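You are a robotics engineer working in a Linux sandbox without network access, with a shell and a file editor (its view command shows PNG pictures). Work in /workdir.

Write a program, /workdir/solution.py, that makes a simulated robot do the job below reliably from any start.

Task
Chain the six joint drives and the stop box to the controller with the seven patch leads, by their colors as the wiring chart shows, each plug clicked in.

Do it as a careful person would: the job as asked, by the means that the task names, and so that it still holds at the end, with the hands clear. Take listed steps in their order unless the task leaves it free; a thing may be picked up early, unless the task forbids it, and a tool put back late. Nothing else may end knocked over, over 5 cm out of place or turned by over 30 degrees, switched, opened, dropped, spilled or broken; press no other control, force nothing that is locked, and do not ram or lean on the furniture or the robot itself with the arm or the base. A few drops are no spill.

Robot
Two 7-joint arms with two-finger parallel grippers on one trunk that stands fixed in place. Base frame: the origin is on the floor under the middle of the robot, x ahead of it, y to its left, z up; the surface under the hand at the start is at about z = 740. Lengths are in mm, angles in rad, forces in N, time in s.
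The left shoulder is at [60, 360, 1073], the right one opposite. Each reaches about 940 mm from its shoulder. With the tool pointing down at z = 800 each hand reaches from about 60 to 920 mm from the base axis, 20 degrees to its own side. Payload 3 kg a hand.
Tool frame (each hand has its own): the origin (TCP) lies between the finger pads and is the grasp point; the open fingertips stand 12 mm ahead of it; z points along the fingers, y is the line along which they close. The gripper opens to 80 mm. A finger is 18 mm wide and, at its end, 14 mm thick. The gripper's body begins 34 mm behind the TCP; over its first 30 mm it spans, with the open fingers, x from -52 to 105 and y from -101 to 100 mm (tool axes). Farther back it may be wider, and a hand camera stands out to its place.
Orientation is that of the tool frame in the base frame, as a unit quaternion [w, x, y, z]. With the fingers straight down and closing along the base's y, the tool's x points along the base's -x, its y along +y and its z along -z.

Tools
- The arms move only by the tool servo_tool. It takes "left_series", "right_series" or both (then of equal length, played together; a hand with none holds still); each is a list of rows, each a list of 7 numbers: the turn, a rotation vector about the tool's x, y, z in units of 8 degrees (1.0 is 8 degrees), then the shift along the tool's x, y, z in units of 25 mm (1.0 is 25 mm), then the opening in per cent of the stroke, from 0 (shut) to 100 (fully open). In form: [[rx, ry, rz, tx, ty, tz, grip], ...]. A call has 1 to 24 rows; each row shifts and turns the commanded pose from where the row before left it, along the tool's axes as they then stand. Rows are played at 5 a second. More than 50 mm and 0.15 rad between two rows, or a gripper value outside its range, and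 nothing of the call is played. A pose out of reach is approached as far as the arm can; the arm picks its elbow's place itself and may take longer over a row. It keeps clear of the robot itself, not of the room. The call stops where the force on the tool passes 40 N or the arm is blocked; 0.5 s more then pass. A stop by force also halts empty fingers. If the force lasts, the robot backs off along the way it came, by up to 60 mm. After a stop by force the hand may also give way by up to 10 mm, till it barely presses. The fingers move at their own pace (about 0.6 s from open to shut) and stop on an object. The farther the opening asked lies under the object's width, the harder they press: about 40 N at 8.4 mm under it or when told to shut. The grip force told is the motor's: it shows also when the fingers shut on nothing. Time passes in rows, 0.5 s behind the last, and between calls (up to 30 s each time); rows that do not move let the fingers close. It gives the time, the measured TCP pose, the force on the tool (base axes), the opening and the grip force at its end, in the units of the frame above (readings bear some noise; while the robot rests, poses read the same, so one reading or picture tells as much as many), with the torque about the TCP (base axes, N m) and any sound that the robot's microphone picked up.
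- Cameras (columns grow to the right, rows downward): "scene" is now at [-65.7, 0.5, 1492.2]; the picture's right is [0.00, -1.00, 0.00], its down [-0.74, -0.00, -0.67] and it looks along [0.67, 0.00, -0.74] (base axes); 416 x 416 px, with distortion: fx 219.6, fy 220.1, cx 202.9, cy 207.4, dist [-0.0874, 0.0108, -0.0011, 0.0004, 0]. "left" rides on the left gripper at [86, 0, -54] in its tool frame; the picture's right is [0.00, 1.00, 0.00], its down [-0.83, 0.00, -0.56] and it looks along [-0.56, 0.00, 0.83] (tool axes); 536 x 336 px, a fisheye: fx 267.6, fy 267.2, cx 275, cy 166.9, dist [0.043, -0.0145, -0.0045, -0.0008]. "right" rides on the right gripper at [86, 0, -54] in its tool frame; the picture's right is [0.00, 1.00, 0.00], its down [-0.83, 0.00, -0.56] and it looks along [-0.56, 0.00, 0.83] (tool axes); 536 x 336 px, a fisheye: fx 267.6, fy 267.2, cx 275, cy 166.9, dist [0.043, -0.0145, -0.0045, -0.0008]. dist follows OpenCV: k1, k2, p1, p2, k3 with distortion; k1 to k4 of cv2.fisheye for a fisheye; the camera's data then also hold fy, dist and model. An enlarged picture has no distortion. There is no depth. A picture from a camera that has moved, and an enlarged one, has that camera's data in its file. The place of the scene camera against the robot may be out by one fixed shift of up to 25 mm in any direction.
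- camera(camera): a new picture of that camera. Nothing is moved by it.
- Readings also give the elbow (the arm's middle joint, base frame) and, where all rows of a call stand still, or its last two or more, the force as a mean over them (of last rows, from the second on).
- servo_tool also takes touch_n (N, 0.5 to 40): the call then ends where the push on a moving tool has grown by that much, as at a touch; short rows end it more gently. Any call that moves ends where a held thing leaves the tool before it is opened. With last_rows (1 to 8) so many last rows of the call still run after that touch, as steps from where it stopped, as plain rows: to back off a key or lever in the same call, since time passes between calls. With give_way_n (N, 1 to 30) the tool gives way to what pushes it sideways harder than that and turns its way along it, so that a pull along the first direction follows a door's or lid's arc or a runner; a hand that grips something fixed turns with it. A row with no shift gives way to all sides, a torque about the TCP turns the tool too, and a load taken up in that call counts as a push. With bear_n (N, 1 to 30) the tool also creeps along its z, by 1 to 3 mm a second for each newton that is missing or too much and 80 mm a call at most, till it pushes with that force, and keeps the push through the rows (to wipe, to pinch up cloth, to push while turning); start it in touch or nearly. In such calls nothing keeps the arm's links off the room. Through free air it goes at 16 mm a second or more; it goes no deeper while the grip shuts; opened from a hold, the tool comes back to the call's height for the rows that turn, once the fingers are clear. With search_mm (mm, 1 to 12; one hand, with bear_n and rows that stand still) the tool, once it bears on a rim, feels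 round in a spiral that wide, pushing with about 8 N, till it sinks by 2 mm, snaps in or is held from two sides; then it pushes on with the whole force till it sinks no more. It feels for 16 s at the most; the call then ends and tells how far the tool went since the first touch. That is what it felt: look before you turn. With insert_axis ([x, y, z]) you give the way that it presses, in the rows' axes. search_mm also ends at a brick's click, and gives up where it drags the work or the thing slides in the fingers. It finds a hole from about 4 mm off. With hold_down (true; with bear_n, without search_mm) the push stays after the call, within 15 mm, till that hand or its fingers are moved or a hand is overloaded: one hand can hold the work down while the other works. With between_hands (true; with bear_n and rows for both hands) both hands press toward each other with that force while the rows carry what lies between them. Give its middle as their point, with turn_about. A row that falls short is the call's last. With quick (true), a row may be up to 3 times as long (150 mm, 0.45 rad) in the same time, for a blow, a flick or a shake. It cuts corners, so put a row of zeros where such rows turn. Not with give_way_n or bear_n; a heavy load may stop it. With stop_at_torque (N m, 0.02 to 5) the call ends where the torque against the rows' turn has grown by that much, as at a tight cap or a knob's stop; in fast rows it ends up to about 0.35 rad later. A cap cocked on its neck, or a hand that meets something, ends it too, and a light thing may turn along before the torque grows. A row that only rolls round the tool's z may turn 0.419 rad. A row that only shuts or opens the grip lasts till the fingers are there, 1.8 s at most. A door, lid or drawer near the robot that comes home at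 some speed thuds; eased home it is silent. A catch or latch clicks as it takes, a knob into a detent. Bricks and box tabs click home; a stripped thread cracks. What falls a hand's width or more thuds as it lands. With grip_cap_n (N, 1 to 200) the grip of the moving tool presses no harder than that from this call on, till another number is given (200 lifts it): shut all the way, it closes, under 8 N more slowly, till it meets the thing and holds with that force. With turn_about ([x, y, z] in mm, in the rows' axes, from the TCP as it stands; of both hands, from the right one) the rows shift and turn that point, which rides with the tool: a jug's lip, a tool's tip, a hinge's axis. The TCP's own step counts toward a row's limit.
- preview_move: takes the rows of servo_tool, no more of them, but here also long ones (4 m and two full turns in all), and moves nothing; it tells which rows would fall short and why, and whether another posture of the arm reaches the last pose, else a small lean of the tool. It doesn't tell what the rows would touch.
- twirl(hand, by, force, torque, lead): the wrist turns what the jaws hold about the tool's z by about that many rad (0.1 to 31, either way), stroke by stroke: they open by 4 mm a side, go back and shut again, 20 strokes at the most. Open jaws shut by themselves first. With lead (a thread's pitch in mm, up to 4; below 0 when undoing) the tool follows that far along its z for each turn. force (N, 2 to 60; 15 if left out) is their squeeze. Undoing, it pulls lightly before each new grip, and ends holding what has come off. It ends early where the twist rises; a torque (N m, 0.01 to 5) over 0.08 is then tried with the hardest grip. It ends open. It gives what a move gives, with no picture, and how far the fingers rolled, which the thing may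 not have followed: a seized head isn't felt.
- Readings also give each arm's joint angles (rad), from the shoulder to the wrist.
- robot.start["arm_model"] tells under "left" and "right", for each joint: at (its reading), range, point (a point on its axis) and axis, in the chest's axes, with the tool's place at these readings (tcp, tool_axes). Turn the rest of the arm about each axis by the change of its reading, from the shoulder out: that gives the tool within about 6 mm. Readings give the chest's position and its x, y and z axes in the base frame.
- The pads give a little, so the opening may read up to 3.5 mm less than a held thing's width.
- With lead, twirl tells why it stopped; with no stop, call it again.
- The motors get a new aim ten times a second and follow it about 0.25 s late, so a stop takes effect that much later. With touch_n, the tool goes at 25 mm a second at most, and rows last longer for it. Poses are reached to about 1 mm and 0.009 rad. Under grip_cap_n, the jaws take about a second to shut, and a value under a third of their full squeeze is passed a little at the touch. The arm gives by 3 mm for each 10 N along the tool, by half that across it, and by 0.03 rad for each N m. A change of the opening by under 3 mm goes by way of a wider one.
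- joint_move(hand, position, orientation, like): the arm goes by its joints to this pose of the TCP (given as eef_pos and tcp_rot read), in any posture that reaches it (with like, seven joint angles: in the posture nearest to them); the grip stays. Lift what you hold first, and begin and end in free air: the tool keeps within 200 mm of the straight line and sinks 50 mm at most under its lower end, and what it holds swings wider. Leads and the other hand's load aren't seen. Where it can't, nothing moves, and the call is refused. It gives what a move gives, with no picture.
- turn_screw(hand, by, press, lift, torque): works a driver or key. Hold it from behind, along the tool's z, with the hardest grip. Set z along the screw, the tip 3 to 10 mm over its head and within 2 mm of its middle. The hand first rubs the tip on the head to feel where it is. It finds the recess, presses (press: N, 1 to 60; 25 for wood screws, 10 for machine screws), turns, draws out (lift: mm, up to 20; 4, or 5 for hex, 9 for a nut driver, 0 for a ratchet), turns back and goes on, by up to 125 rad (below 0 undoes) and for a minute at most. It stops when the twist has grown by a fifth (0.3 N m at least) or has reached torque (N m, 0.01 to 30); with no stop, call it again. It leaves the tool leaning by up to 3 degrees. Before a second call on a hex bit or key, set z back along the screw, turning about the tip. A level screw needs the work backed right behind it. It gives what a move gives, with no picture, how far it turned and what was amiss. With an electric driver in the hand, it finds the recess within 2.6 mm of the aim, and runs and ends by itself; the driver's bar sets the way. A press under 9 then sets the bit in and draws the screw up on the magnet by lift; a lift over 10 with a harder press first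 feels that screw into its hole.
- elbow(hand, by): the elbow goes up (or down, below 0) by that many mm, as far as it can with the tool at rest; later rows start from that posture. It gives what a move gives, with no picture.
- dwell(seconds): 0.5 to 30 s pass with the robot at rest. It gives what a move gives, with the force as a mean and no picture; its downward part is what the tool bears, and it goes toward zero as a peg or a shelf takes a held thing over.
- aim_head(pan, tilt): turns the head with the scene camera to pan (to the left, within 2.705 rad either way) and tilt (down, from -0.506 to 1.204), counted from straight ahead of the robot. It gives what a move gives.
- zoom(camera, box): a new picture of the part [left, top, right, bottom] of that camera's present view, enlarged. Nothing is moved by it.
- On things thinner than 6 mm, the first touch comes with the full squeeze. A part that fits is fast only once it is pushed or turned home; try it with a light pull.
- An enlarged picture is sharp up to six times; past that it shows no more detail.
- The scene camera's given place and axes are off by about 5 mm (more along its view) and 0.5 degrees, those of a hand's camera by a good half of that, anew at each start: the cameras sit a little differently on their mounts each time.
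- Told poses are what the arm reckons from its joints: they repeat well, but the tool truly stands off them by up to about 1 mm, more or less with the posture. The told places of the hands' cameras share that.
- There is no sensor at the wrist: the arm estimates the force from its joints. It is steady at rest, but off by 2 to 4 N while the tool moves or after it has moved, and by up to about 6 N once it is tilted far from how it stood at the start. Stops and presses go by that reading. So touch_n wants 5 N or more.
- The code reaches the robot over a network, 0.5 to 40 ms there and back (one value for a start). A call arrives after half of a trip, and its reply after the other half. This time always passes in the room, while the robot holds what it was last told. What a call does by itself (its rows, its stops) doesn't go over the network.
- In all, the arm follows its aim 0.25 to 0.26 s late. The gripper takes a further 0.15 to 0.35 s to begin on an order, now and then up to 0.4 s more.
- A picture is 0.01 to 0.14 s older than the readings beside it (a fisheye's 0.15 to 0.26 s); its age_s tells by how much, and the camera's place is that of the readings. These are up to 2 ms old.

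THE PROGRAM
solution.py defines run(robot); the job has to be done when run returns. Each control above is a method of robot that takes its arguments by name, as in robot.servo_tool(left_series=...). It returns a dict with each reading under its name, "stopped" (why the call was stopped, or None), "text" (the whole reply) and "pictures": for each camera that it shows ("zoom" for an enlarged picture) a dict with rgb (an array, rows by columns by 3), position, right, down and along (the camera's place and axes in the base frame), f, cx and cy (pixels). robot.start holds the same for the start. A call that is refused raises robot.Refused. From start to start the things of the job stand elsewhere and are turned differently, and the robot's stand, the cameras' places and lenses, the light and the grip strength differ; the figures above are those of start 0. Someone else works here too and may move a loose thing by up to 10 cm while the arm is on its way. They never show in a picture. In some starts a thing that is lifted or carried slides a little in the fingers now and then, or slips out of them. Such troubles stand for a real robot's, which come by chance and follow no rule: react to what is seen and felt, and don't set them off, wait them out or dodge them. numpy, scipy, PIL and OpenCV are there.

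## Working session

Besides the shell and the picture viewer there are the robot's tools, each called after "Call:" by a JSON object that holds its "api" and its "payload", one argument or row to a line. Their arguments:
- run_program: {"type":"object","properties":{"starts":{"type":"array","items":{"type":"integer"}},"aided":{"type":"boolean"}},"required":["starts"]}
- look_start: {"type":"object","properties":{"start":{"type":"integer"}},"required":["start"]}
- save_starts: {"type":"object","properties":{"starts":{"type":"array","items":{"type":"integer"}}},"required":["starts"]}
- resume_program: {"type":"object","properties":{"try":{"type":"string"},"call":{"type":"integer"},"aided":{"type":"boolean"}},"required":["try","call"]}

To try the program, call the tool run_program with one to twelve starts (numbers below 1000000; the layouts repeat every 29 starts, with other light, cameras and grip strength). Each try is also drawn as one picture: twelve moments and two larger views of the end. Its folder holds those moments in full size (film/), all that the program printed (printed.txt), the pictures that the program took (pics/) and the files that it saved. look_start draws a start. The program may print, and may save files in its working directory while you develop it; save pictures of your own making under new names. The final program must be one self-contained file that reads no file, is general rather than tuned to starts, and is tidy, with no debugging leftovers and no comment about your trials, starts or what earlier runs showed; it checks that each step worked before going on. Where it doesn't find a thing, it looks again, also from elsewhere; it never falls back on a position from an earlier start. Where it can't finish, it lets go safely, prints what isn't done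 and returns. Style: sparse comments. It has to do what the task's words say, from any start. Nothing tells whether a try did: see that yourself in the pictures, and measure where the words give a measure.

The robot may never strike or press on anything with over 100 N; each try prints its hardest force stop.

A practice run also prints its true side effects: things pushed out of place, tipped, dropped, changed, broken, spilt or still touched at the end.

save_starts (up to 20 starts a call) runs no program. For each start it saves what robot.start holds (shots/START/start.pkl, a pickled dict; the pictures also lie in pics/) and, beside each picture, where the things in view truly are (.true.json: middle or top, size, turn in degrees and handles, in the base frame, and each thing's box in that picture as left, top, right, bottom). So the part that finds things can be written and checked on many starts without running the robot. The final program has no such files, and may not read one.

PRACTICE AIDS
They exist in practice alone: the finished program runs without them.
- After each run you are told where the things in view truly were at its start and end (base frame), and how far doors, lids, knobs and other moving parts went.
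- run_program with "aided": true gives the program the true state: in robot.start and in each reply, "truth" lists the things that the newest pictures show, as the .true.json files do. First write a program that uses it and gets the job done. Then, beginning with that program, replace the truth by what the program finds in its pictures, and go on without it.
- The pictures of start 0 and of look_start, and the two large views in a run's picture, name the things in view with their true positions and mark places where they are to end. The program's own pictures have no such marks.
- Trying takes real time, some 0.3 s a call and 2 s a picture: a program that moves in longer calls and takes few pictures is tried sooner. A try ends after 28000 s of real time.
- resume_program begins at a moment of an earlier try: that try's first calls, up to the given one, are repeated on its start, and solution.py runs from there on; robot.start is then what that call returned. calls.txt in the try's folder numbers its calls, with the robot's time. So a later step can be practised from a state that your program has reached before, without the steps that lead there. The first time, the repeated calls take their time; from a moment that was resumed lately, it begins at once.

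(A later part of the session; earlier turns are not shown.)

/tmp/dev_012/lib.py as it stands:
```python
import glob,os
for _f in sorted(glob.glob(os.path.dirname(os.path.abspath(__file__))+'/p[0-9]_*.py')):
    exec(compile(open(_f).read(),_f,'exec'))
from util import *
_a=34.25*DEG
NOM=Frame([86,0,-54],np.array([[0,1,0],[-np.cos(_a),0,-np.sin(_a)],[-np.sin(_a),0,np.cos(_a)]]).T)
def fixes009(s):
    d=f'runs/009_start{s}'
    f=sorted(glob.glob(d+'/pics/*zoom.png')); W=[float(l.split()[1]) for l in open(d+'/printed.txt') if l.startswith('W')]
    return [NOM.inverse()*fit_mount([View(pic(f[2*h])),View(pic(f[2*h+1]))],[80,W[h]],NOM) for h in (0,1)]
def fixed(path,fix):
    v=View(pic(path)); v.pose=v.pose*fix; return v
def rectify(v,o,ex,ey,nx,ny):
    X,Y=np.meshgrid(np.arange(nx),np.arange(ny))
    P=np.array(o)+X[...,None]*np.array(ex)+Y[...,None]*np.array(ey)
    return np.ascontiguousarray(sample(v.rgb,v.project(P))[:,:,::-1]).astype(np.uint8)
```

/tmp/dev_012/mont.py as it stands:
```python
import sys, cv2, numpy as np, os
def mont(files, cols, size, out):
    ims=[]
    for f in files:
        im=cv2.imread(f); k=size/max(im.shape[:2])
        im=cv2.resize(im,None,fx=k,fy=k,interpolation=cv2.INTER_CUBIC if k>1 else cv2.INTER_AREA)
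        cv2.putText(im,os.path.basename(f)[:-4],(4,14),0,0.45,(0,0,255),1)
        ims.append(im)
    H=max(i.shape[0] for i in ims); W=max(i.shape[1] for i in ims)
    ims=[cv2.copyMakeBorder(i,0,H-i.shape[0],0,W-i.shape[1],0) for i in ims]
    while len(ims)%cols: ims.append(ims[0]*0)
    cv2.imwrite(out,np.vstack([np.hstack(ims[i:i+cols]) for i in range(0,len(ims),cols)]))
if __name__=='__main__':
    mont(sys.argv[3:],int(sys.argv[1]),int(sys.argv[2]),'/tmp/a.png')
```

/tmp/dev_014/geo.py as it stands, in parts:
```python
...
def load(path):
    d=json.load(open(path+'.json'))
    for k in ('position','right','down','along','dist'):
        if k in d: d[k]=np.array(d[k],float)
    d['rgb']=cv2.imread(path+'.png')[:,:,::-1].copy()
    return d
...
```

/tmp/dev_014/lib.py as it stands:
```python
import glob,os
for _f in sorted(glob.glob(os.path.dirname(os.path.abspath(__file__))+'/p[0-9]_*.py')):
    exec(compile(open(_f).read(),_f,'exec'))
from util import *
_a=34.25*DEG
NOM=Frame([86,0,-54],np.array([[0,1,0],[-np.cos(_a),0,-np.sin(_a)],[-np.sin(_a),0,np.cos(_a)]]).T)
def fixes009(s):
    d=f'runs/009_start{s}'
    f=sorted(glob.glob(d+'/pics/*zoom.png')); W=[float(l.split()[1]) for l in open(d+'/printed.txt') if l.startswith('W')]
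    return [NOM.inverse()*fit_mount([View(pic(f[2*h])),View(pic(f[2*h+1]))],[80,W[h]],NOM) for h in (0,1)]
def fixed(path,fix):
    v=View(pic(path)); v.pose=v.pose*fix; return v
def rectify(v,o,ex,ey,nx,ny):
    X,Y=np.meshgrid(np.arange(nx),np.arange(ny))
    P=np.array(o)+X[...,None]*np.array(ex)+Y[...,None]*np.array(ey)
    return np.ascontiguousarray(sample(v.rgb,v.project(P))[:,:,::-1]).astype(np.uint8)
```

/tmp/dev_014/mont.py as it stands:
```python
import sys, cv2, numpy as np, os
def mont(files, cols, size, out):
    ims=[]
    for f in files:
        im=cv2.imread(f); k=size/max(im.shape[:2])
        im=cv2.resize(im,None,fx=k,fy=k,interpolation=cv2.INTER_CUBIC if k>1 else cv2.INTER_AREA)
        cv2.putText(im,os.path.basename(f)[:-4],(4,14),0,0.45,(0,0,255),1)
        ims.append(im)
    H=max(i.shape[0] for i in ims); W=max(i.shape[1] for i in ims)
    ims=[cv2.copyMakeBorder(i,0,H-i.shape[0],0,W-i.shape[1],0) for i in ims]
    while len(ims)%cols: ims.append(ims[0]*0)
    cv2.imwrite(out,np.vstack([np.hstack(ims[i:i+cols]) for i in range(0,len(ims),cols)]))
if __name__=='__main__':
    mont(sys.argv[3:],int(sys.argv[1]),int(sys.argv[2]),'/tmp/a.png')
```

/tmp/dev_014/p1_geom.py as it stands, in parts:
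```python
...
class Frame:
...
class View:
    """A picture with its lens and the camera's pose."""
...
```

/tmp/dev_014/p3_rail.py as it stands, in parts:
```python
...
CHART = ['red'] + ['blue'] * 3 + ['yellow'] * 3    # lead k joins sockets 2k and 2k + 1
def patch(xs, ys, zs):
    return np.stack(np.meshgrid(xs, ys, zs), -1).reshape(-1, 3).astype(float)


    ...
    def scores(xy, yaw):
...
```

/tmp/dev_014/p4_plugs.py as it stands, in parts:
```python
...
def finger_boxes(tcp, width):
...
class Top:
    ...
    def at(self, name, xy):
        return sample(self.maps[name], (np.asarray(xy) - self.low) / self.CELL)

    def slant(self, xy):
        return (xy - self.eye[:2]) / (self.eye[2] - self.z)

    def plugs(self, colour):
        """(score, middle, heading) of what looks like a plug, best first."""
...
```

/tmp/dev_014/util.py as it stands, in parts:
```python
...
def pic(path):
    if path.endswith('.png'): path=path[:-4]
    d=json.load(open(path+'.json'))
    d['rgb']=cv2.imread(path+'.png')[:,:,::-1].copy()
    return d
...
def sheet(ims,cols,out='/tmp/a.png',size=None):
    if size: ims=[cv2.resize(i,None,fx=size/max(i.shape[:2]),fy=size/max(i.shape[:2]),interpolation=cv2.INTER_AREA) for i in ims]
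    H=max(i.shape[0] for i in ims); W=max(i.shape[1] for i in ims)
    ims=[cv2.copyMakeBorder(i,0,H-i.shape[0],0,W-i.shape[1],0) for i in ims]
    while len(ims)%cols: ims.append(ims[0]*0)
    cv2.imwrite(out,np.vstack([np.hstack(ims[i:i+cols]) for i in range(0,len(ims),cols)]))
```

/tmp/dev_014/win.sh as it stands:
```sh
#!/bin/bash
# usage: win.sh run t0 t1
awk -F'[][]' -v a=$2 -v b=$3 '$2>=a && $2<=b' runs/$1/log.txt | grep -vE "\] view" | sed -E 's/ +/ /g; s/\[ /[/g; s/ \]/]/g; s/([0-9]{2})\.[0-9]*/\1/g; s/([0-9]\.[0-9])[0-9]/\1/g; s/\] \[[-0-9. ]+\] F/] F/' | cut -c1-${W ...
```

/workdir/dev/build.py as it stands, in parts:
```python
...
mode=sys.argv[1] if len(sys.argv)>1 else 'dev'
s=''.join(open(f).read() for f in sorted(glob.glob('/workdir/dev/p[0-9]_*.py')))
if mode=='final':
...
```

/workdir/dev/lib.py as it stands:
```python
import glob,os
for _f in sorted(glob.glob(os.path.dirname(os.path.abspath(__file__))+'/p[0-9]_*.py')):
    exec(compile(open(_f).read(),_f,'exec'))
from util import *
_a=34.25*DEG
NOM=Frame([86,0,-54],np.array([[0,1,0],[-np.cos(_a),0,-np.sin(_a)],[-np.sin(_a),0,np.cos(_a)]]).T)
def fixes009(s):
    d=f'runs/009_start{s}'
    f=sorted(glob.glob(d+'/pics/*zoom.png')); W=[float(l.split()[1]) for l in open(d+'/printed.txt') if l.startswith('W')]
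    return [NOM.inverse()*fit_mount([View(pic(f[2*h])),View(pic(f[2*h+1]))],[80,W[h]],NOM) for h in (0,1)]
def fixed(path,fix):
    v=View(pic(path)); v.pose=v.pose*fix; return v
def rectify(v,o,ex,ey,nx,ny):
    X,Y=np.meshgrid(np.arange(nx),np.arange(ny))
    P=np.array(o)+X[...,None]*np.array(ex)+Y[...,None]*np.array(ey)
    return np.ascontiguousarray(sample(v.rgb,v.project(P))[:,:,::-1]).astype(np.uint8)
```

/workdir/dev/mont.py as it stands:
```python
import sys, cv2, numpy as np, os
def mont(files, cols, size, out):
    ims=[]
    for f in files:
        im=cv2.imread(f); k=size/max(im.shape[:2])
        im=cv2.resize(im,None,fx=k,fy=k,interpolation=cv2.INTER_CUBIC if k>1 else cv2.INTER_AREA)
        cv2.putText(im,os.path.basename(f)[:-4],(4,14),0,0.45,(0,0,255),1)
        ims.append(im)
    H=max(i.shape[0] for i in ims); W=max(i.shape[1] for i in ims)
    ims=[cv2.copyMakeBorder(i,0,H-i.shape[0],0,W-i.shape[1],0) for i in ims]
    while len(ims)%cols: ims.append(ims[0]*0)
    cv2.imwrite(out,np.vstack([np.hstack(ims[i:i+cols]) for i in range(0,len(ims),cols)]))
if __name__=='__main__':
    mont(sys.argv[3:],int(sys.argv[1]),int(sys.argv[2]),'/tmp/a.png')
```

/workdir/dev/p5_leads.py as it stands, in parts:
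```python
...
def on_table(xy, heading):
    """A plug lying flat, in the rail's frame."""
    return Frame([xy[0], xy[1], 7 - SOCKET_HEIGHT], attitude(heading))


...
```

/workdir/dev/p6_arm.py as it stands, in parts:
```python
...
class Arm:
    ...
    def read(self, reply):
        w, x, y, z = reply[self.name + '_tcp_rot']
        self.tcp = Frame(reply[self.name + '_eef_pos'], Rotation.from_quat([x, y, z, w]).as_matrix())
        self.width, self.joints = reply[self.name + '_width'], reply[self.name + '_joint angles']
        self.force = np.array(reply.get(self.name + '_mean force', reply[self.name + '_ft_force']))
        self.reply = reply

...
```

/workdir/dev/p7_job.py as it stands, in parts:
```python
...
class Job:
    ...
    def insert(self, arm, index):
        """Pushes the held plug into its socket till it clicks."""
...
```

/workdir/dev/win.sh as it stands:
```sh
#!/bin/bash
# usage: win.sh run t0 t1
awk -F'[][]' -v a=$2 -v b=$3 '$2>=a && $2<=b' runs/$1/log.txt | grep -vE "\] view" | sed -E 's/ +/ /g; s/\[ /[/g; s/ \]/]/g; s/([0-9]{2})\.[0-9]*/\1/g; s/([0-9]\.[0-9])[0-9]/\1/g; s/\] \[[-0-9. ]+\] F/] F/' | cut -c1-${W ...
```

```bash
cd /workdir; W=150 dev/win.sh 015_start138 455 585 | grep -v opening
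```

```text
[455] right at [688 -212 846] err [0.3 0.4 -0.0] F [2.0 0.6 -1.3] w 36 j [0.5 0.5 -0.3 2.1 -0.1 -0.1 -2.7] 
[455] fit 49 q 0.9 world [755 -223 749] ypr [-21 16 9.1]
[455] second 11 plug [-37 -73 -42] -21 cost 6.1 tcp [-37 -537 -34] yaw 7.9
[457] right at [751 -224 782] err [0.4 0.2 0.4] F [2.9 0. -1.5] w 36 j [0.3 0.8 -0.2 1.9 -0.2 -0.4 -2.7] 
[458] right at [756 -224 760] err [0.3 0.6 -0.5] F [1.2 0.3 -0.6] w 36 j [0.3 0.9 -0.2 1.8 -0.1 -0.4 -2.8] 
[460] right at [756 -224 757] err [0.1 0.7 1.2] F [1.5 1. 1.1] w 15 j [0.3 0.9 -0.2 1.8 -0.1 -0.4 -2.8] 
[463] right at [743 -224 759] err [0.3 0.0 -0.6] F [3.4 0.4 -1.8] w 15 j [0.3 0.9 -0.2 1.9 -0.1 -0.4 -2.8] 
[464] right at [733 -197 804] err [0.5 0.7 0.2] F [1.2 -1.0 -3.8] w 15 j [0.6 0.8 -0.3 2. 0.0 -0.3 -2.7] 
[464] fit 50 q 0.9 world [748 -197 787] ypr [-1.6 21 0.0]
[464] held [-1.0 0.3 22] lean 63 room 10 TILT 11
[464] TROUBLE the plug sits badly in the fingers
[466] right at [731 -212 766] err [0.1 0.1 -0.1] F [2.1 1.6 -0.9] w 15 j [0.6 0.9 -0.3 1.9 0.0 -0.5 -2.7] 
[467] right at [731 -212 758] err [0.5 0.4 4.7] F [-0.9 0. 7.7] w 15 j [0.5 0.9 -0.3 1.9 0.1 -0.5 -2.7] 
[470] right at [716 -212 803] err [0.5 0.5 -0.9] F [3.4 0.3 -4.2] w 28 j [0.6 0.8 -0.3 2.0 0.0 -0.5 -2.7] 
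[472] right at [701 -212 863] err [0.0 1.1 -0.5] F [2.6 0.2 -3.2] w 41 j [0.6 0.6 -0.4 2.2 0.0 -0.4 -2.8] 
[473] right at [683 -150 866] err [0.4 0. -0.7] F [1.6 -0.3 -1.9] w 60 j [0.8 0.5 -0.4 2.1 0.1 -0.0 -2.7] 
[473] fit 51 q 0.9 world [779 -152 791] ypr [0.3 -0.0 0.]
[473] inspect 10 0.9 [-0.4 -1.6 -0.0]
[474] right at [683 -150 951] err [0.1 0.2 -1.1] F [2. 0.1 -2.3] w 60 j [0.9 0.4 -0.6 2.1 0.1 0.1 -2.7] 
[476] right swing [573 -146 1127] 0.7 [0.4 -0.1 0.0 2.2 -0.2 0.7 -2.5] None
[478] right at [573 -146 1126] err [-0.2 0.1 0.2] F [3.4 -0.5 -1.6] w 80 j [0.4 -0.1 0.0 2.2 -0.2 0.7 -2.5] 
[480] left swing [573 264 1127] 1.2 [0.2 -0.2 -0.0 2.3 -0.1 0.7 -2.8] None
[482] left at [573 263 1126] err [0.8 -0.9 -0.7] F [0.2 0.2 2.8] w 79 j [0.2 -0.2 -0.0 2.3 -0.1 0.6 -2.8] 
[482] survey 53 y2(-335,-313,7) y2?(-24,-534,-16) over: []
[482] PARK yellow right [-79 -457 -45] 167 5.0
[485] right swing [653 -153 952] 1.0 [0.7 0.2 -0.3 2.1 -0.2 0.4 -2.3] None
[487] right at [654 -152 861] err [-0.1 0.1 -0.2] F [1.9 -1.1 -1.1] w 34 j [0.6 0.4 -0.3 2.1 -0.2 0.2 -2.2] 
[487] TROUBLE the yellow lead is no longer where it was
[489] right at [683 -150 866] err [0.1 -0.1 -0.2] F [1.1 -0.5 -2.5] w 60 j [0.7 0.5 -0.4 2.1 -0.4 -0.0 -2.3] 
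[489] fit 55 q 0.9 world [779 -151 791] ypr [0.3 -0.0 -0.0]
[489] inspect 10 0.9 [-0.4 -1.1 -0.0]
[490] right at [683 -150 951] err [-0.0 1. -0.2] F [1.8 -0.8 -3.] w 60 j [0.7 0.3 -0.4 2.1 -0.3 0.1 -2.4] 
[492] right swing [473 -236 1126] 1.1 [0.3 -0.5 -0.0 2.6 -0.2 0.7 -2.6] None
[494] right at [473 -236 1126] err [0.1 0.3 0.6] F [1.8 -0.4 -2.7] w 80 j [0.3 -0.5 -0.0 2.6 -0.2 0.7 -2.7] 
[495] left swing [473 173 1126] 0.3 [0.3 -0.5 0.0 2.5 -0.1 0.7 -2.5] None
[496] left at [473 173 1126] err [0.1 0.2 0.2] F [-0.0 0.6 1.7] w 79 j [0.3 -0.5 0.0 2.5 -0.1 0.7 -2.5] 
[496] survey 57 y2(-335,-315,4) y2(-36,-454,-1) over: []
[496] PARK yellow right [-81 -517 -45] -17 cable 16
[496] grip plan 16 [711 -204 754] 22 cable True yaw -17 lean 22 room 0.0
[500] left swing [540 499 1129] 1.3 [0.0 -0.3 -0.3 2.4 -0.3 0.7 -2.6] None
[502] left at [540 500 1130] err [0. 1. -0.1] F [-1.2 -1.8 2.8] w 79 j [0.0 -0.3 -0.3 2.4 -0.3 0.7 -2.6] 
[504] right swing [711 -204 952] 0.8 [0.2 0.3 -0.0 1.9 -0.3 0.4 -2.2] None
[507] right at [711 -204 776] err [0.3 0.7 -0.7] F [1. -0.1 -1.4] w 22 j [0.3 0.7 -0.1 1.9 -0.4 0.1 -2.1] 
[508] right at [711 -204 758] err [0.1 0.7 -0.3] F [1.1 -0.9 -0.8] w 22 j [0.3 0.8 -0.1 1.8 -0.4 0.1 -2.1] 
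[510] right at [711 -204 754] err [0.0 0.8 0.2] F [1.4 -1. 0.6] w 22 j [0.3 0.8 -0.1 1.8 -0.4 0.1 -2.0] 
[513] right at [689 -204 951] err [1.9 2.1 -15] F [18 6.2 -31] w 3.9 j [0.3 0.3 -0.0 2.0 -0.4 0.4 -2.2] 
[513] TROUBLE the right hand did not arrive (out of reach)
[515] right at [622 -224 885] err [-1.9 -1.3 15] F [2.8 0. -0.7] w 3.7 j [0.2 0.2 -0.0 2.3 -0.3 0.1 -2.6] pop
[518] right at [605 -225 961] err [-0.1 -0.8 -1.] F [0.4 -0.6 -2.9] w 16 j [0.1 0.0 0.0 2.4 -0.2 0.2 -2.7] 
[520] right at [683 -150 866] err [0.0 0.1 -1.1] F [2.3 -0.0 -2.3] w 59 j [0.6 0.5 -0.3 2.1 -0.6 -0.0 -2.1] 
[520] fit 58 q 0.0 world [780 -150 791] ypr [0.0 -0. -0.0]
[520] fit 58 q 0.0 world [776 -150 791] ypr [-0. 0. 0.]
[520] fit 58 q 0.0 world [770 -150 791] ypr [0. 0. 0.]
[521] right at [698 -180 846] err [-0.3 0.3 -1.1] F [2.4 0.7 -0.3] w 59 j [0.5 0.6 -0.3 2.0 -0.6 -0.0 -2.1] 
[521] fit 59 q 0.0 world [780 -150 791] ypr [0. 0. 0.]
[521] fit 59 q 0.0 world [775 -150 791] ypr [0. 0. 0.]
[521] fit 59 q 0.0 world [770 -150 791] ypr [0. 0. 0.]
[522] right at [673 -120 846] err [-0.2 -0. -0.3] F [0.6 -0.2 -1.2] w 59 j [0.7 0.6 -0.4 2.0 -0.6 -0.0 -2.0] 
[522] fit 60 q 0.0 world [780 -151 791] ypr [-0.0 -0. 0.0]
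[522] fit 60 q 0.0 world [774 -150 791] ypr [0. 0. -0.]
[522] fit 60 q 0.0 world [770 -150 791] ypr [0. 0. 0.]
[522] NOT HOME 10
[524] right at [673 -120 951] err [-0.4 -0.4 -0.5] F [2.4 1. -3.] w 59 j [0.5 0.3 -0.2 2.1 -0.6 0.2 -2.2] 
[525] right swing [592 -236 1126] 1.1 [0.3 -0.2 -0.0 2.2 -0.1 0.7 -2.7] None
[527] right at [593 -236 1126] err [0.6 -0.0 0.2] F [2.0 -1.6 -2.4] w 79 j [0.3 -0.2 -0.0 2.2 -0.1 0.7 -2.8] 
[529] left swing [593 172 1126] 1.4 [0.4 -0.1 -0.0 2.2 -0.2 0.7 -2.6] None
[530] left at [593 173 1126] err [-0.3 0.7 0.4] F [-0.8 -0.1 1.8] w 79 j [0.4 -0.1 -0.0 2.2 -0.2 0.7 -2.6] 
[530] survey 62 y2(-334,-314,7) y2(-152,-502,41) over: []
[530] LEAD 5 yellow right [-152 -501 -45] 41
[534] right swing [574 -244 952] 0.8 [1.7 -1.1 -1.5 2.4 -1.4 0.9 -2.5] None
[537] right at [575 -244 861] err [-0.4 0.2 -0.1] F [2.2 -1.2 -0.0] w 33 j [1.8 -1.1 -1.7 2.3 -1.6 0.8 -2.4] 
[537] fit 63 q 0.9 world [641 -188 746] ypr [39 -5.3 -0.1]
[537] grip plan 1.3 [639 -190 756] 34 cable False yaw 39 lean 22 room 2.5
[538] left swing [540 500 1129] 1.8 [0.1 -0.3 -0.3 2.4 -0.3 0.7 -2.6] None
[539] left at [540 500 1130] err [0.1 -0.4 0.8] F [0.3 0.3 3.6] w 79 j [0.1 -0.3 -0.3 2.4 -0.3 0.7 -2.6] 
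[541] right at [639 -190 778] err [-0.3 -0.2 -0.3] F [1.6 0.5 -0.3] w 33 j [2.1 -1.3 -1.9 2.0 -1.7 0.7 -2.6] 
[543] right at [639 -190 756] err [-0.3 -0.0 -0.4] F [1.5 -1.6 0.6] w 33 j [2.2 -1.3 -2.0 2.0 -1.7 0.7 -2.6] 
[546] right at [639 -190 951] err [0.4 -0.0 -0.5] F [1.5 -0.8 -2.2] w 15 j [2.0 -1.1 -1.6 2.1 -1.4 0.9 -2.7] 
[548] right at [732 -150 951] err [0.6 0.4 -0.4] F [0.7 0.2 -1.9] w 15 j [2.4 -1.1 -1.7 1.7 -1.3 1.1 -2.1] 
[550] right at [732 -151 803] err [-0.8 0.0 -1.0] F [1.3 -0.6 -0.2] w 15 j [2.5 -1.2 -2.0 1.6 -1.5 0.9 -2.0] 
[550] fit 64 q 1.0 world [735 -151 793] ypr [0.5 -5.1 -0.]
[550] held [0.9 0.0 8.8] lean 11 room 1.5 0.0
[552] right at [753 -151 801] err [-0.4 -0.5 -0.4] F [0.8 1.1 -0.4] w 15 j [2.6 -1.3 -1.9 1.5 -1.4 1.0 -2.1] 
[553] right at [761 -151 801] err [-0.3 -0.3 -1.1] F [0.4 0.3 -0.8] w 15 j [2.6 -1.3 -1.9 1.4 -1.4 1.0 -2.2] 
[557] PUSH 10 reached [0.5 -0.0 -0.8] heard snap went [[6.0, 0.5, 0.5]] it sank and bears again, or is held fro F [-6.5 -0.4 -0.5] w 15
[559] right at [763 -151 845] err [0.4 0.0 -0.8] F [0.9 -1.5 1.] w 28 j [2.6 -1.2 -1.9 1.4 -1.3 1.1 -2.2] 
[561] right at [683 -150 866] err [0.1 -0.2 -0.2] F [2.7 0.8 -2.1] w 60 j [2.4 -1.0 -1.9 2. -1.8 0.8 -1.7] 
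[561] fit 65 q 0.9 world [779 -151 791] ypr [-0.1 -0.0 -0.0]
[561] inspect 10 0.9 [-0.2 -1.0 -0.0]
[562] right at [683 -150 951] err [0.7 -0.5 -0.5] F [1.7 0. -3.7] w 60 j [2.3 -0.9 -1.8 2.0 -1.6 0.9 -1.8] 
[566] right swing [593 -236 1126] 0.9 [0.3 -0.2 -0.0 2.2 -0.1 0.7 -2.7] None
[568] right at [593 -236 1126] err [0.2 0.4 0.7] F [1.8 -1.7 -2.0] w 80 j [0.3 -0.2 -0.0 2.2 -0.1 0.7 -2.7] 
[569] left swing [593 172 1127] 1.8 [0.4 -0.1 -0.0 2.2 -0.2 0.7 -2.6] None
[571] left at [593 173 1126] err [0.0 0.9 -0.1] F [1.3 -0.5 1.8] w 79 j [0.4 -0.1 -0.0 2.2 -0.2 0.7 -2.6] 
[571] survey 67 y1?(-335,-315,4) y1?(-337,-376,-1) y2(-50,-456,1) over: []
[571] PARK yellow right [-61 -539 -45] -13 2.0
[573] left swing [539 501 1130] 1.7 [0.1 -0.3 -0.3 2.4 -0.3 0.7 -2.6] None
[574] left at [540 500 1130] err [0.5 -1.1 0.3] F [0. -2.1 2.4] w 79 j [0.1 -0.3 -0.3 2.4 -0.3 0.7 -2.6] 
[576] right swing [657 -178 951] 1.2 [0.6 0.2 -0.3 2.1 -0.2 0.4 -2.3] None
[578] right at [657 -179 861] err [0.5 -0.9 0.2] F [0.9 0.1 -1.7] w 34 j [0.6 0.4 -0.3 2.1 -0.2 0.2 -2.3] 
[578] fit 68 q 1.0 world [729 -226 750] ypr [-9.2 8.2 23]
[578] TROUBLE the fingers have no room at the yellow plug
[580] right at [683 -150 866] err [0.2 -0.6 0.4] F [1.2 0.0 -0.7] w 60 j [0.7 0.5 -0.4 2.1 -0.3 -0.0 -2.3] 
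[580] fit 69 q 0.9 world [779 -151 791] ypr [-0.1 -0.0 0.0]
[580] inspect 10 0.9 [-0.4 -1.1 -0.0]
[581] right at [683 -150 951] err [0.4 -1.2 0.6] F [1. 0. -2.8] w 60 j [0.6 0.3 -0.4 2.1 -0.3 0.1 -2.4] 
[583] right swing [453 -146 1127] 1.1 [0.3 -0.5 0.1 2.5 -0.1 0.7 -2.5] None
```

```bash
cd /workdir; for r in 82 85; do grep -E "survey|PARK|TROUBLE|LEAD|  to" runs/015_start$r/log.txt | sed -E 's/ +/ /g; s/([0-9])\.[0-9]+/\1/g' | cut -c1-170 | awk -F'[][]' '$2>325 && $2<470'; done; python3 - <<'E'
import cv2,numpy as np,glob
ims=[]
for r,n in ((138,53),(138,57),(138,67)):
    im=cv2.imread(f'runs/015_start{r}/survey{n:03d}.png')
    c=im[0:120,400:540]
    c=cv2.resize(c,None,fx=3,fy=3,interpolation=cv2.INTER_NEAREST); cv2.putText(c,f'{r} {n}',(4,14),0,0.5,(0,0,255),1)
    ims.append(c)
cv2.imwrite('/tmp/a.png',np.hstack(ims))
E
grep -h "PUSH" runs/01[345]_*/log.txt | sed -E 's/.*PUSH ([0-9]+) reached \[([^]]*)\].*/\1 \2/' | python3 -c "
import sys,numpy as np
a=np.array([[float(x) for x in l.split()] for l in sys.stdin])
for i in range(14): print(i,(a[:,0]==i).sum(),np.round(a[a[:,0]==i,1:].mean(0),1),np.round(a[a[:,0]==i,1:].std(0),1),np.round(abs(a[a[:,0]==i,1:]).max(0),1))"
```

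```text
[ 339] survey 38 y2(-231,-113,0) y2(-185,-231,1) y2(-107,-521,30) b1H(-123,-695,-30) over: []
[ 339] PARK blue right [-164 -671 -45. ] 147 cable 14
[ 350] to [-185. -437. -45.]
[ 371] survey 40 y2(-231,-113,-0) y2(-185,-231,1) y2(-108,-521,30) over: []
[ 371] TROUBLE no loose blue lead was found
[ 378] survey 42 y2(-232,-113,-0) y2(-185,-232,1) y2(-108,-521,30) over: []
[ 378] TROUBLE no loose blue lead was found
[ 385] survey 44 y2(-231,-112,2) y2(-184,-231,1) y2(-107,-521,30) over: []
[ 385] TROUBLE no loose blue lead was found
[ 392] survey 46 y2(-232,-113,1) y2(-185,-232,2) y2(-108,-521,31) over: []
[ 392] TROUBLE no loose blue lead was found
[ 399] survey 48 y2(-231,-113,0) y2(-185,-233,4) b2(-325,-400,116) y2(-108,-521,29) over: []
[ 399] LEAD 3 blue left [-324 -400 -45. ] 116
[ 469] survey 54 y2(-231,-113,-0) y2(-185,-231,1) y2(-107,-521,30) over: []
[ 469] LEAD 4 yellow right [-107 -520 -45. ] 29
[ 357] survey 41 y2(-304,-196,5) y2?(-172,-421,135) y2(-275,-508,1) over: []
[ 357] PARK yellow right [-172 -421 -45. ] 134 2
[ 366] TROUBLE the yellow lead is no longer where it was
[ 374] survey 44 y2(-304,-196,5) y1?(-101,-476,-40) y2(-276,-508,1) over: []
[ 374] PARK yellow left [-101 -476 -45. ] -39 0
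[ 388] TROUBLE the fingers met something on their way down
[ 400] survey 47 y2(-303,-196,6) y2(-105,-482,-38) y2(-275,-508,3) over: []
[ 400] PARK yellow left [-143 -449 -45. ] 135 cable 14
[ 418] to [-185. -393 -45. ]
[ 436] survey 49 y2(-303,-195,5) y2(-187,-390,2) y2(-275,-508,3) over: []
[ 436] LEAD 4 yellow right [-303 -195 -45. ] 4
0 36 [ 1.  -0.7  0.6] [1.3 1.  0.6] [4.9 4.8 1.9]
1 36 [ 0.8 -0.3 -0.2] [1.2 0.5 0.4] [4.2 2.4 1. ]
2 36 [ 1.1 -0.2  0.5] [1.1 0.3 0.5] [4.1 1.  1.4]
3 36 [ 0.7 -0.1 -0.4] [1.  0.3 0.4] [3.7 0.6 1.4]
4 36 [ 1.  -0.2  0.5] [0.9 0.4 0.7] [3.8 1.  2. ]
5 36 [ 0.7 -0.1 -0.3] [0.9 0.4 0.4] [3.3 0.9 1.2]
6 35 [ 0.9 -0.2  0.6] [0.8 0.4 0.8] [2.4 1.1 1.9]
7 35 [ 0.6 -0.2 -0.5] [0.8 0.4 0.5] [2.2 1.  1.7]
8 35 [ 1.  -0.1  0.7] [0.9 0.7 0.7] [3.5 3.4 4.1]
9 35 [ 0.6  0.1 -0.4] [0.8 0.3 0.4] [2.6 0.8 1.4]
10 36 [ 1.  -0.1  0.5] [0.8 0.2 0.4] [3.2 0.8 1.6]
11 34 [ 0.7  0.  -0.5] [0.8 0.2 0.5] [2.4 0.6 1.6]
12 34 [ 0.9 -0.1  0.4] [0.9 0.3 0.4] [3.  1.  1.3]
13 34 [ 0.7 -0.  -0.5] [0.9 0.2 0.3] [2.7 0.6 1. ]
```

View /tmp/a.png

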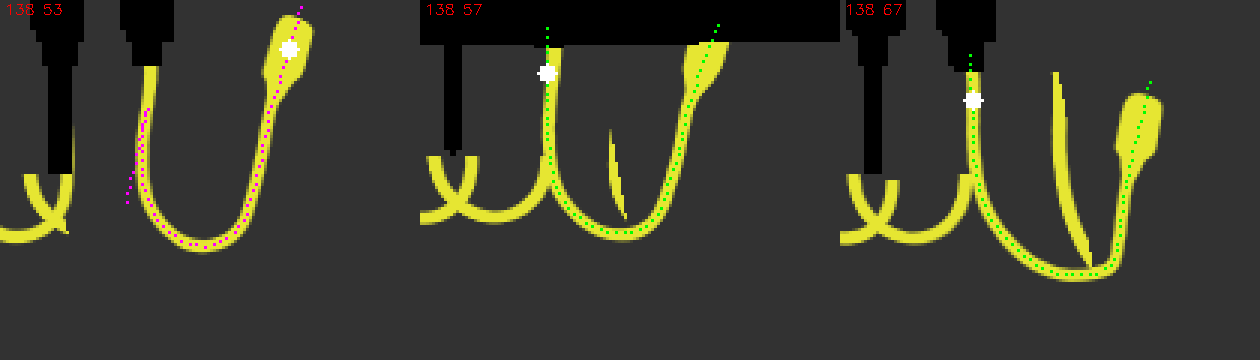

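```bash
cd /workdir; cat dev/util.py | head -30; python3 - <<'E'
import cv2,numpy as np,glob,pickle
def views(r):
    v=pickle.load(open(f'runs/{r}/views.pkl','rb'))
    fs=sorted(f for f in glob.glob(f'runs/{r}/pics/*.png') if '/000_' not in f)
    return {x['n']:f for x,f in zip(v,fs)}
a=views('015_start82'); b=views('015_start85')
import sys; sys.path.insert(0,'dev')
from mont import mont
mont([a[38],a[40],a[48],b[41],b[42],b[45]],3,400,'/tmp/a.png')
E
```

```text
import json, glob, cv2, numpy as np, pickle
np.set_printoptions(precision=2,suppress=True,linewidth=200)
def pic(path):
    if path.endswith('.png'): path=path[:-4]
    d=json.load(open(path+'.json'))
    d['rgb']=cv2.imread(path+'.png')[:,:,::-1].copy()
    return d
def dots(view,uv,col=(0,0,255),k=2,im=None):
    if im is None: im=cv2.resize(np.ascontiguousarray(view.rgb[:,:,::-1]).astype(np.uint8),None,fx=k,fy=k,interpolation=cv2.INTER_CUBIC)
    for u in np.reshape(uv,(-1,2)):
        if np.all(np.abs(u)<5000): cv2.circle(im,(int(((u[0]+.5)*k-.5)*16),int(((u[1]+.5)*k-.5)*16)),16,col,-1,cv2.LINE_AA,4)
    return im
def sheet(ims,cols,out='/tmp/a.png',size=None):
    if size: ims=[cv2.resize(i,None,fx=size/max(i.shape[:2]),fy=size/max(i.shape[:2]),interpolation=cv2.INTER_AREA) for i in ims]
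    H=max(i.shape[0] for i in ims); W=max(i.shape[1] for i in ims)
    ims=[cv2.copyMakeBorder(i,0,H-i.shape[0],0,W-i.shape[1],0) for i in ims]
    while len(ims)%cols: ims.append(ims[0]*0)
    cv2.imwrite(out,np.vstack([np.hstack(ims[i:i+cols]) for i in range(0,len(ims),cols)]))
```

View /tmp/a.png

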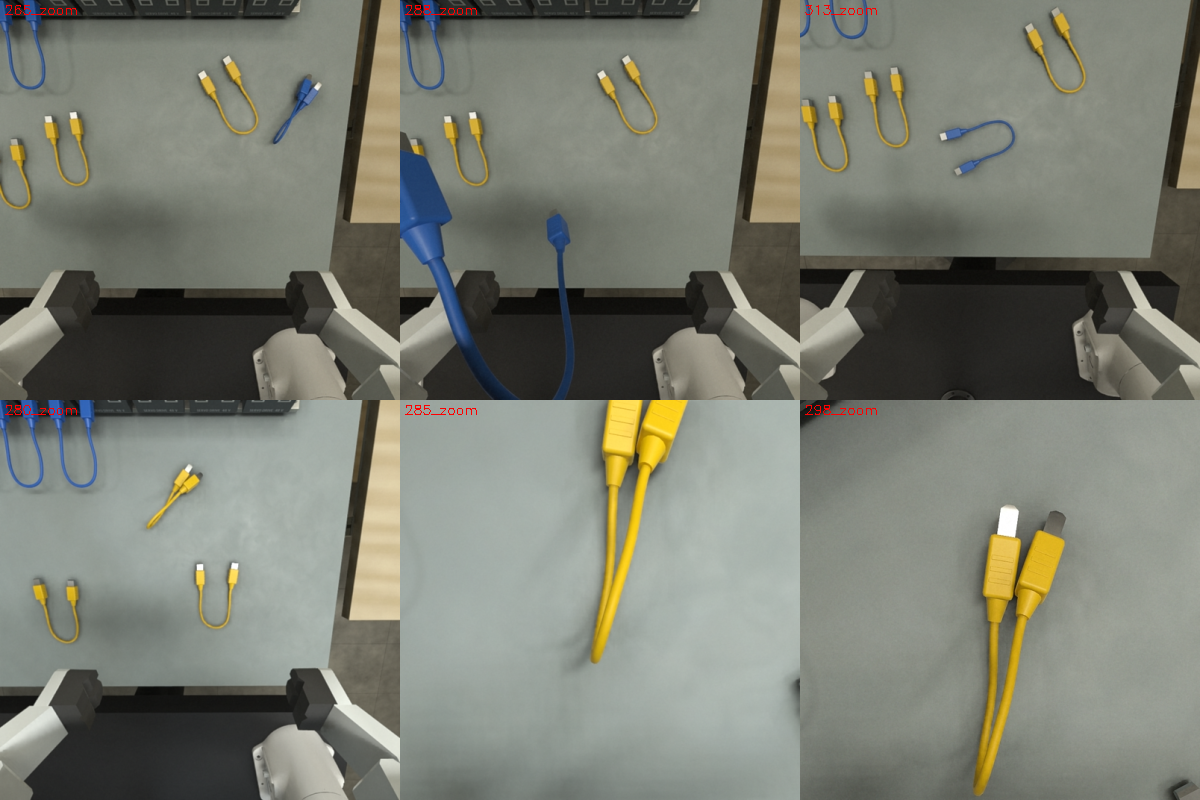

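```bash
cd /workdir; W=150 dev/win.sh 015_start82 339 399 | grep -v survey| head -44; grep -n -E "^ *(26[5-9]|27[0-9]|28[0-9])\b" runs/015_start82/calls.txt | cut -c1-110
```

```text
[339] right at [471 -142 1126] err [-0.4 1.1 -0.3] F [-0.4 2.7 1.2] w 80 j [0.4 -0.4 0.0 2.5 -0.2 0.7 -2.4] 
[339] PARK blue right [-164 -671 -45] 147 cable 14
[339] grip plan 14 [577 -309 752] 22 cable True yaw -32 lean 5.0 room 0.0
[341] right swing [577 -309 952] 0.8 [0.5 0.0 -0.4 2.3 -0.0 0.6 -2.4] None
[344] right at [577 -309 774] err [-0.0 0.6 -0.2] F [-1.5 0.9 3.6] w 22 j [0.3 0.5 -0.2 2.3 0.2 0.2 -2.5] 
[345] right at [577 -309 756] err [-0.2 -0.0 -0.1] F [0.6 -0.5 1.9] w 22 j [0.3 0.5 -0.2 2.3 0.2 0.2 -2.6] 
[347] right at [577 -309 752] err [-0.2 -0.3 0.5] F [-1.3 -0.4 3.4] w 22 j [0.3 0.5 -0.2 2.3 0.2 0.2 -2.6] 
[348] right opening 0 w 3.2 F [-1.6 -0.2 4.3] None
[350] right at [577 -309 951] err [-1.1 0.6 -0.9] F [1.7 0.3 0.7] w 3.2 j [0.5 0.0 -0.3 2.3 -0.0 0.6 -2.4] 
[350] to [-185 -437 -45]
[352] left swing [540 500 1129] 0.8 [0.1 -0.4 -0.4 2.4 -0.3 0.7 -2.6] None
[353] left at [540 500 1130] err [-0.6 -0.5 0.4] F [0.8 1.3 -0.1] w 79 j [0.1 -0.4 -0.4 2.4 -0.3 0.7 -2.6] 
[356] right at [574 -15 884] err [-0.9 0.7 -0.9] F [0.7 0.1 0.1] w 3.2 j [0.7 0.4 -0.1 2.0 0.0 0.6 -2.4] 
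[359] right at [509 -75 762] err [-0.6 -0.5 -0.9] F [-0.1 0.3 1.2] w 3.2 j [0.7 0.5 -0.1 2.2 0.0 0.2 -2.5] 
[360] right at [509 -75 754] err [-0.8 -0.2 -0.5] F [1.2 1.3 0.9] w 3.2 j [0.7 0.5 -0.1 2.2 0.0 0.2 -2.5] 
[361] right opening 16 w 16 F [1.3 1.2 0.9] None
[363] right at [494 -25 814] err [-0.4 0.2 -1.4] F [2.1 1.1 0.2] w 16 j [0.8 0.4 -0.1 2.2 0.0 0.3 -2.4] 
[364] right at [494 -25 951] err [-1.1 -0.4 -1.2] F [0.5 0.2 -0.2] w 16 j [0.8 0.1 -0.1 2.2 -0.0 0.6 -2.3] 
[366] right swing [471 -142 1126] 0.8 [0.4 -0.4 0.0 2.5 -0.2 0.7 -2.4] None
[368] right at [471 -142 1126] err [0.0 0.0 -0.1] F [0.7 1.1 0.4] w 80 j [0.4 -0.4 0.0 2.5 -0.2 0.7 -2.4] 
[369] left swing [471 266 1126] 0.9 [0.2 -0.6 0.0 2.6 -0.1 0.7 -2.8] None
[371] left at [472 267 1126] err [-0.2 -0.0 0.0] F [0.3 1.4 -0.3] w 79 j [0.2 -0.6 0.0 2.6 -0.1 0.7 -2.8] 
[371] TROUBLE no loose blue lead was found
[374] right swing [521 -97 1126] 0.8 [0.4 -0.2 0.0 2.3 -0.2 0.7 -2.4] None
[376] right at [521 -97 1126] err [-0.0 -0.4 0.4] F [1.4 2.3 1.3] w 80 j [0.4 -0.2 0.0 2.3 -0.2 0.7 -2.4] 
[377] left swing [521 311 1127] 1.3 [0.1 -0.4 -0.0 2.5 -0.1 0.7 -2.9] None
[378] left at [522 312 1126] err [0.9 0.7 -0.2] F [0.7 0.9 -0.1] w 79 j [0.1 -0.4 -0.0 2.5 -0.1 0.7 -2.9] 
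[378] TROUBLE no loose blue lead was found
[381] right swing [421 -187 1127] 1.1 [0.5 -0.6 -0.0 2.6 -0.2 0.8 -2.5] None
[382] right at [421 -187 1126] err [0.3 0.0 -0.8] F [-0.6 2.0 2.0] w 80 j [0.5 -0.6 -0.0 2.6 -0.2 0.8 -2.4] 
[384] left swing [421 222 1127] 1.1 [0.4 -0.7 -0.0 2.7 -0.2 0.8 -2.5] None
[385] left at [422 222 1126] err [0.5 -0.4 0.1] F [0.1 1. -1.1] w 79 j [0.4 -0.7 -0.0 2.7 -0.2 0.8 -2.5] 
[385] TROUBLE no loose blue lead was found
[387] right swing [542 -187 1127] 1.0 [0.4 -0.3 -0.0 2.3 -0.2 0.7 -2.6] None
[389] right at [541 -187 1126] err [-0.4 0.2 -0.2] F [-0.2 1.0 1.1] w 80 j [0.4 -0.3 -0.0 2.3 -0.2 0.7 -2.6] 
[390] left swing [542 222 1127] 0.6 [0.3 -0.3 -0.0 2.4 -0.2 0.7 -2.7] None
[392] left at [542 222 1126] err [0.4 -0.3 0.1] F [-0.0 0.2 -0.4] w 79 j [0.3 -0.3 -0.0 2.4 -0.2 0.7 -2.6] 
[392] TROUBLE no loose blue lead was found
[394] right swing [402 -98 1126] 1.1 [0.4 -0.5 0.2 2.5 -0.1 0.8 -2.3] None
[395] right at [401 -97 1126] err [-0.4 0.6 -0.0] F [0.4 2.2 0.5] w 80 j [0.4 -0.5 0.2 2.5 -0.1 0.8 -2.3] thud
[397] left swing [402 312 1126] 0.5 [0.2 -0.9 -0.0 2.8 -0.1 0.8 -2.8] None
265:265 392.2 s zoom
266:266 392.5 s zoom
267:267 394.3 s joint_move
268:268 395.9 s servo_tool
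269:269 397.5 s joint_move
270:270 399.1 s servo_tool
271:271 399.1 s zoom
272:272 399.4 s zoom
273:273 402.6 s joint_move
274:274 404.5 s servo_tool
275:275 406.5 s joint_move
276:276 409.3 s servo_tool
277:277 409.4 s zoom
278:278 410.6 s servo_tool
279:279 414.1 s joint_move
280:280 416.5 s servo_tool
281:281 418.1 s servo_tool
282:282 419.3 s servo_tool
283:283 421.6 s servo_tool
284:284 421.7 s preview_move
285:285 426.2 s servo_tool
286:286 428.3 s servo_tool
287:287 428.4 s zoom
288:288 429.7 s servo_tool
289:289 430.7 s servo_tool
```

```bash
cd /workdir; cat > dev/x_score.py <<'E'
import sys; sys.path.insert(0,'/workdir/dev')
__file__='/workdir/dev/lib.py'
exec(open('/workdir/dev/lib.py').read())
from multiprocessing import Pool
def load(r):
    v=pickle.load(open(f'{r}/views.pkl','rb'))
    fs=sorted(f for f in glob.glob(f'{r}/pics/*.png') if '/000_' not in f)
    return list(zip(v,fs))
def top_of(x,f):
    view=View(pic(f)); view.pose=Frame(*x['pose']); view.tcp=Frame(*x['tcp']); view.fingers=finger_boxes(view.tcp,x['width'])
    job=Job.__new__(Job); job.rail=Frame(*x['rail']); job.seated=x['seated']
    return job.top_of(view,[-500,-830],[0,210]),view,job
def one(a):
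    x,f=a
    top,view,job=top_of(x,f)
    out=[]
    for c in set(CHART):
        for s,xy,h in top.plugs(c):
            sl=np.linalg.norm(top.slant(xy))
            if sl<1.1:
                p=on_table(xy,h)
                body=top.at(c,p.out(patch([-11,-5,0,5,11],[-6,0,6],[0]))[:,:2]).mean()
                seen=top.at('seen',p.out(patch([-11,-5,0,5,11],[-6,0,6],[0]))[:,:2]).mean()
                crop=rectify(view,job.rail.out(p.out([45,-30,0])),job.rail.R@p.R[:,1]*0.7,-job.rail.R@p.R[:,0]*0.7,86,130)
                out.append((s,body,sl,seen,f,crop))
    return out
if __name__=='__main__':
    cv2.setNumThreads(1)
    jobs=[a for r in sorted(glob.glob('runs/01[345]_start*')) for a in load(r) if a[0]['tcp'][0][2]>1100 and a[0]['rail'] is not None]
    print(len(jobs))
    with Pool(os.cpu_count()) as P: res=[d for o in P.map(one,jobs,4) for d in o]
    pickle.dump(res,open('/tmp/scores.pkl','wb'))
    a=np.array([d[:4] for d in res])
    print(np.histogram2d(a[:,0],a[:,1],[np.arange(.55,1.06,.05),np.arange(.3,1.11,.1)])[0].astype(int))
E
nproc; time OMP_NUM_THREADS=1 OPENBLAS_NUM_THREADS=1 python3 dev/x_score.py
```

```text
2
948
[[ 801  272    1    4    2    0    1    0]
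 [ 180  482   12    3    4    1    6    0]
 [   4   23   32    2    2    1   24    0]
 [   0    7   10    5    3    1    3    0]
 [   0    0    2    8    2    0    1    0]
 [   0    0    0    0   13    1   10    0]
 [   0    0    0    0    4   11   23    0]
 [   0    0    0    0    0    9  350    0]
 [   0    0    0    0    0    0 5802    0]
 [   0    0    0    0    0    0    0    0]]
real	3m3.856s
user	5m53.379s
sys	0m4.686s
```

```bash
cd /workdir; python3 - <<'E'
import pickle,cv2,numpy as np,sys
sys.path.insert(0,'dev')
from util import sheet
res=pickle.load(open('/tmp/scores.pkl','rb'))
mid=sorted([d for d in res if d[0]<0.86 and (d[1]>0.55 or d[0]>0.7)],key=lambda d:d[0])
print(len(mid))
ims=[]
for d in mid[::max(1,len(mid)//60)][:64]:
    im=d[5].copy(); cv2.putText(im,f'{d[0]:.2f} {d[1]:.2f}',(1,12),0,0.4,(0,0,255),1); cv2.putText(im,f'{d[2]:.1f} {d[3]:.1f}',(1,126),0,0.4,(0,0,255),1); ims.append(im)
sheet(ims,16)
E
```

```text
124
```

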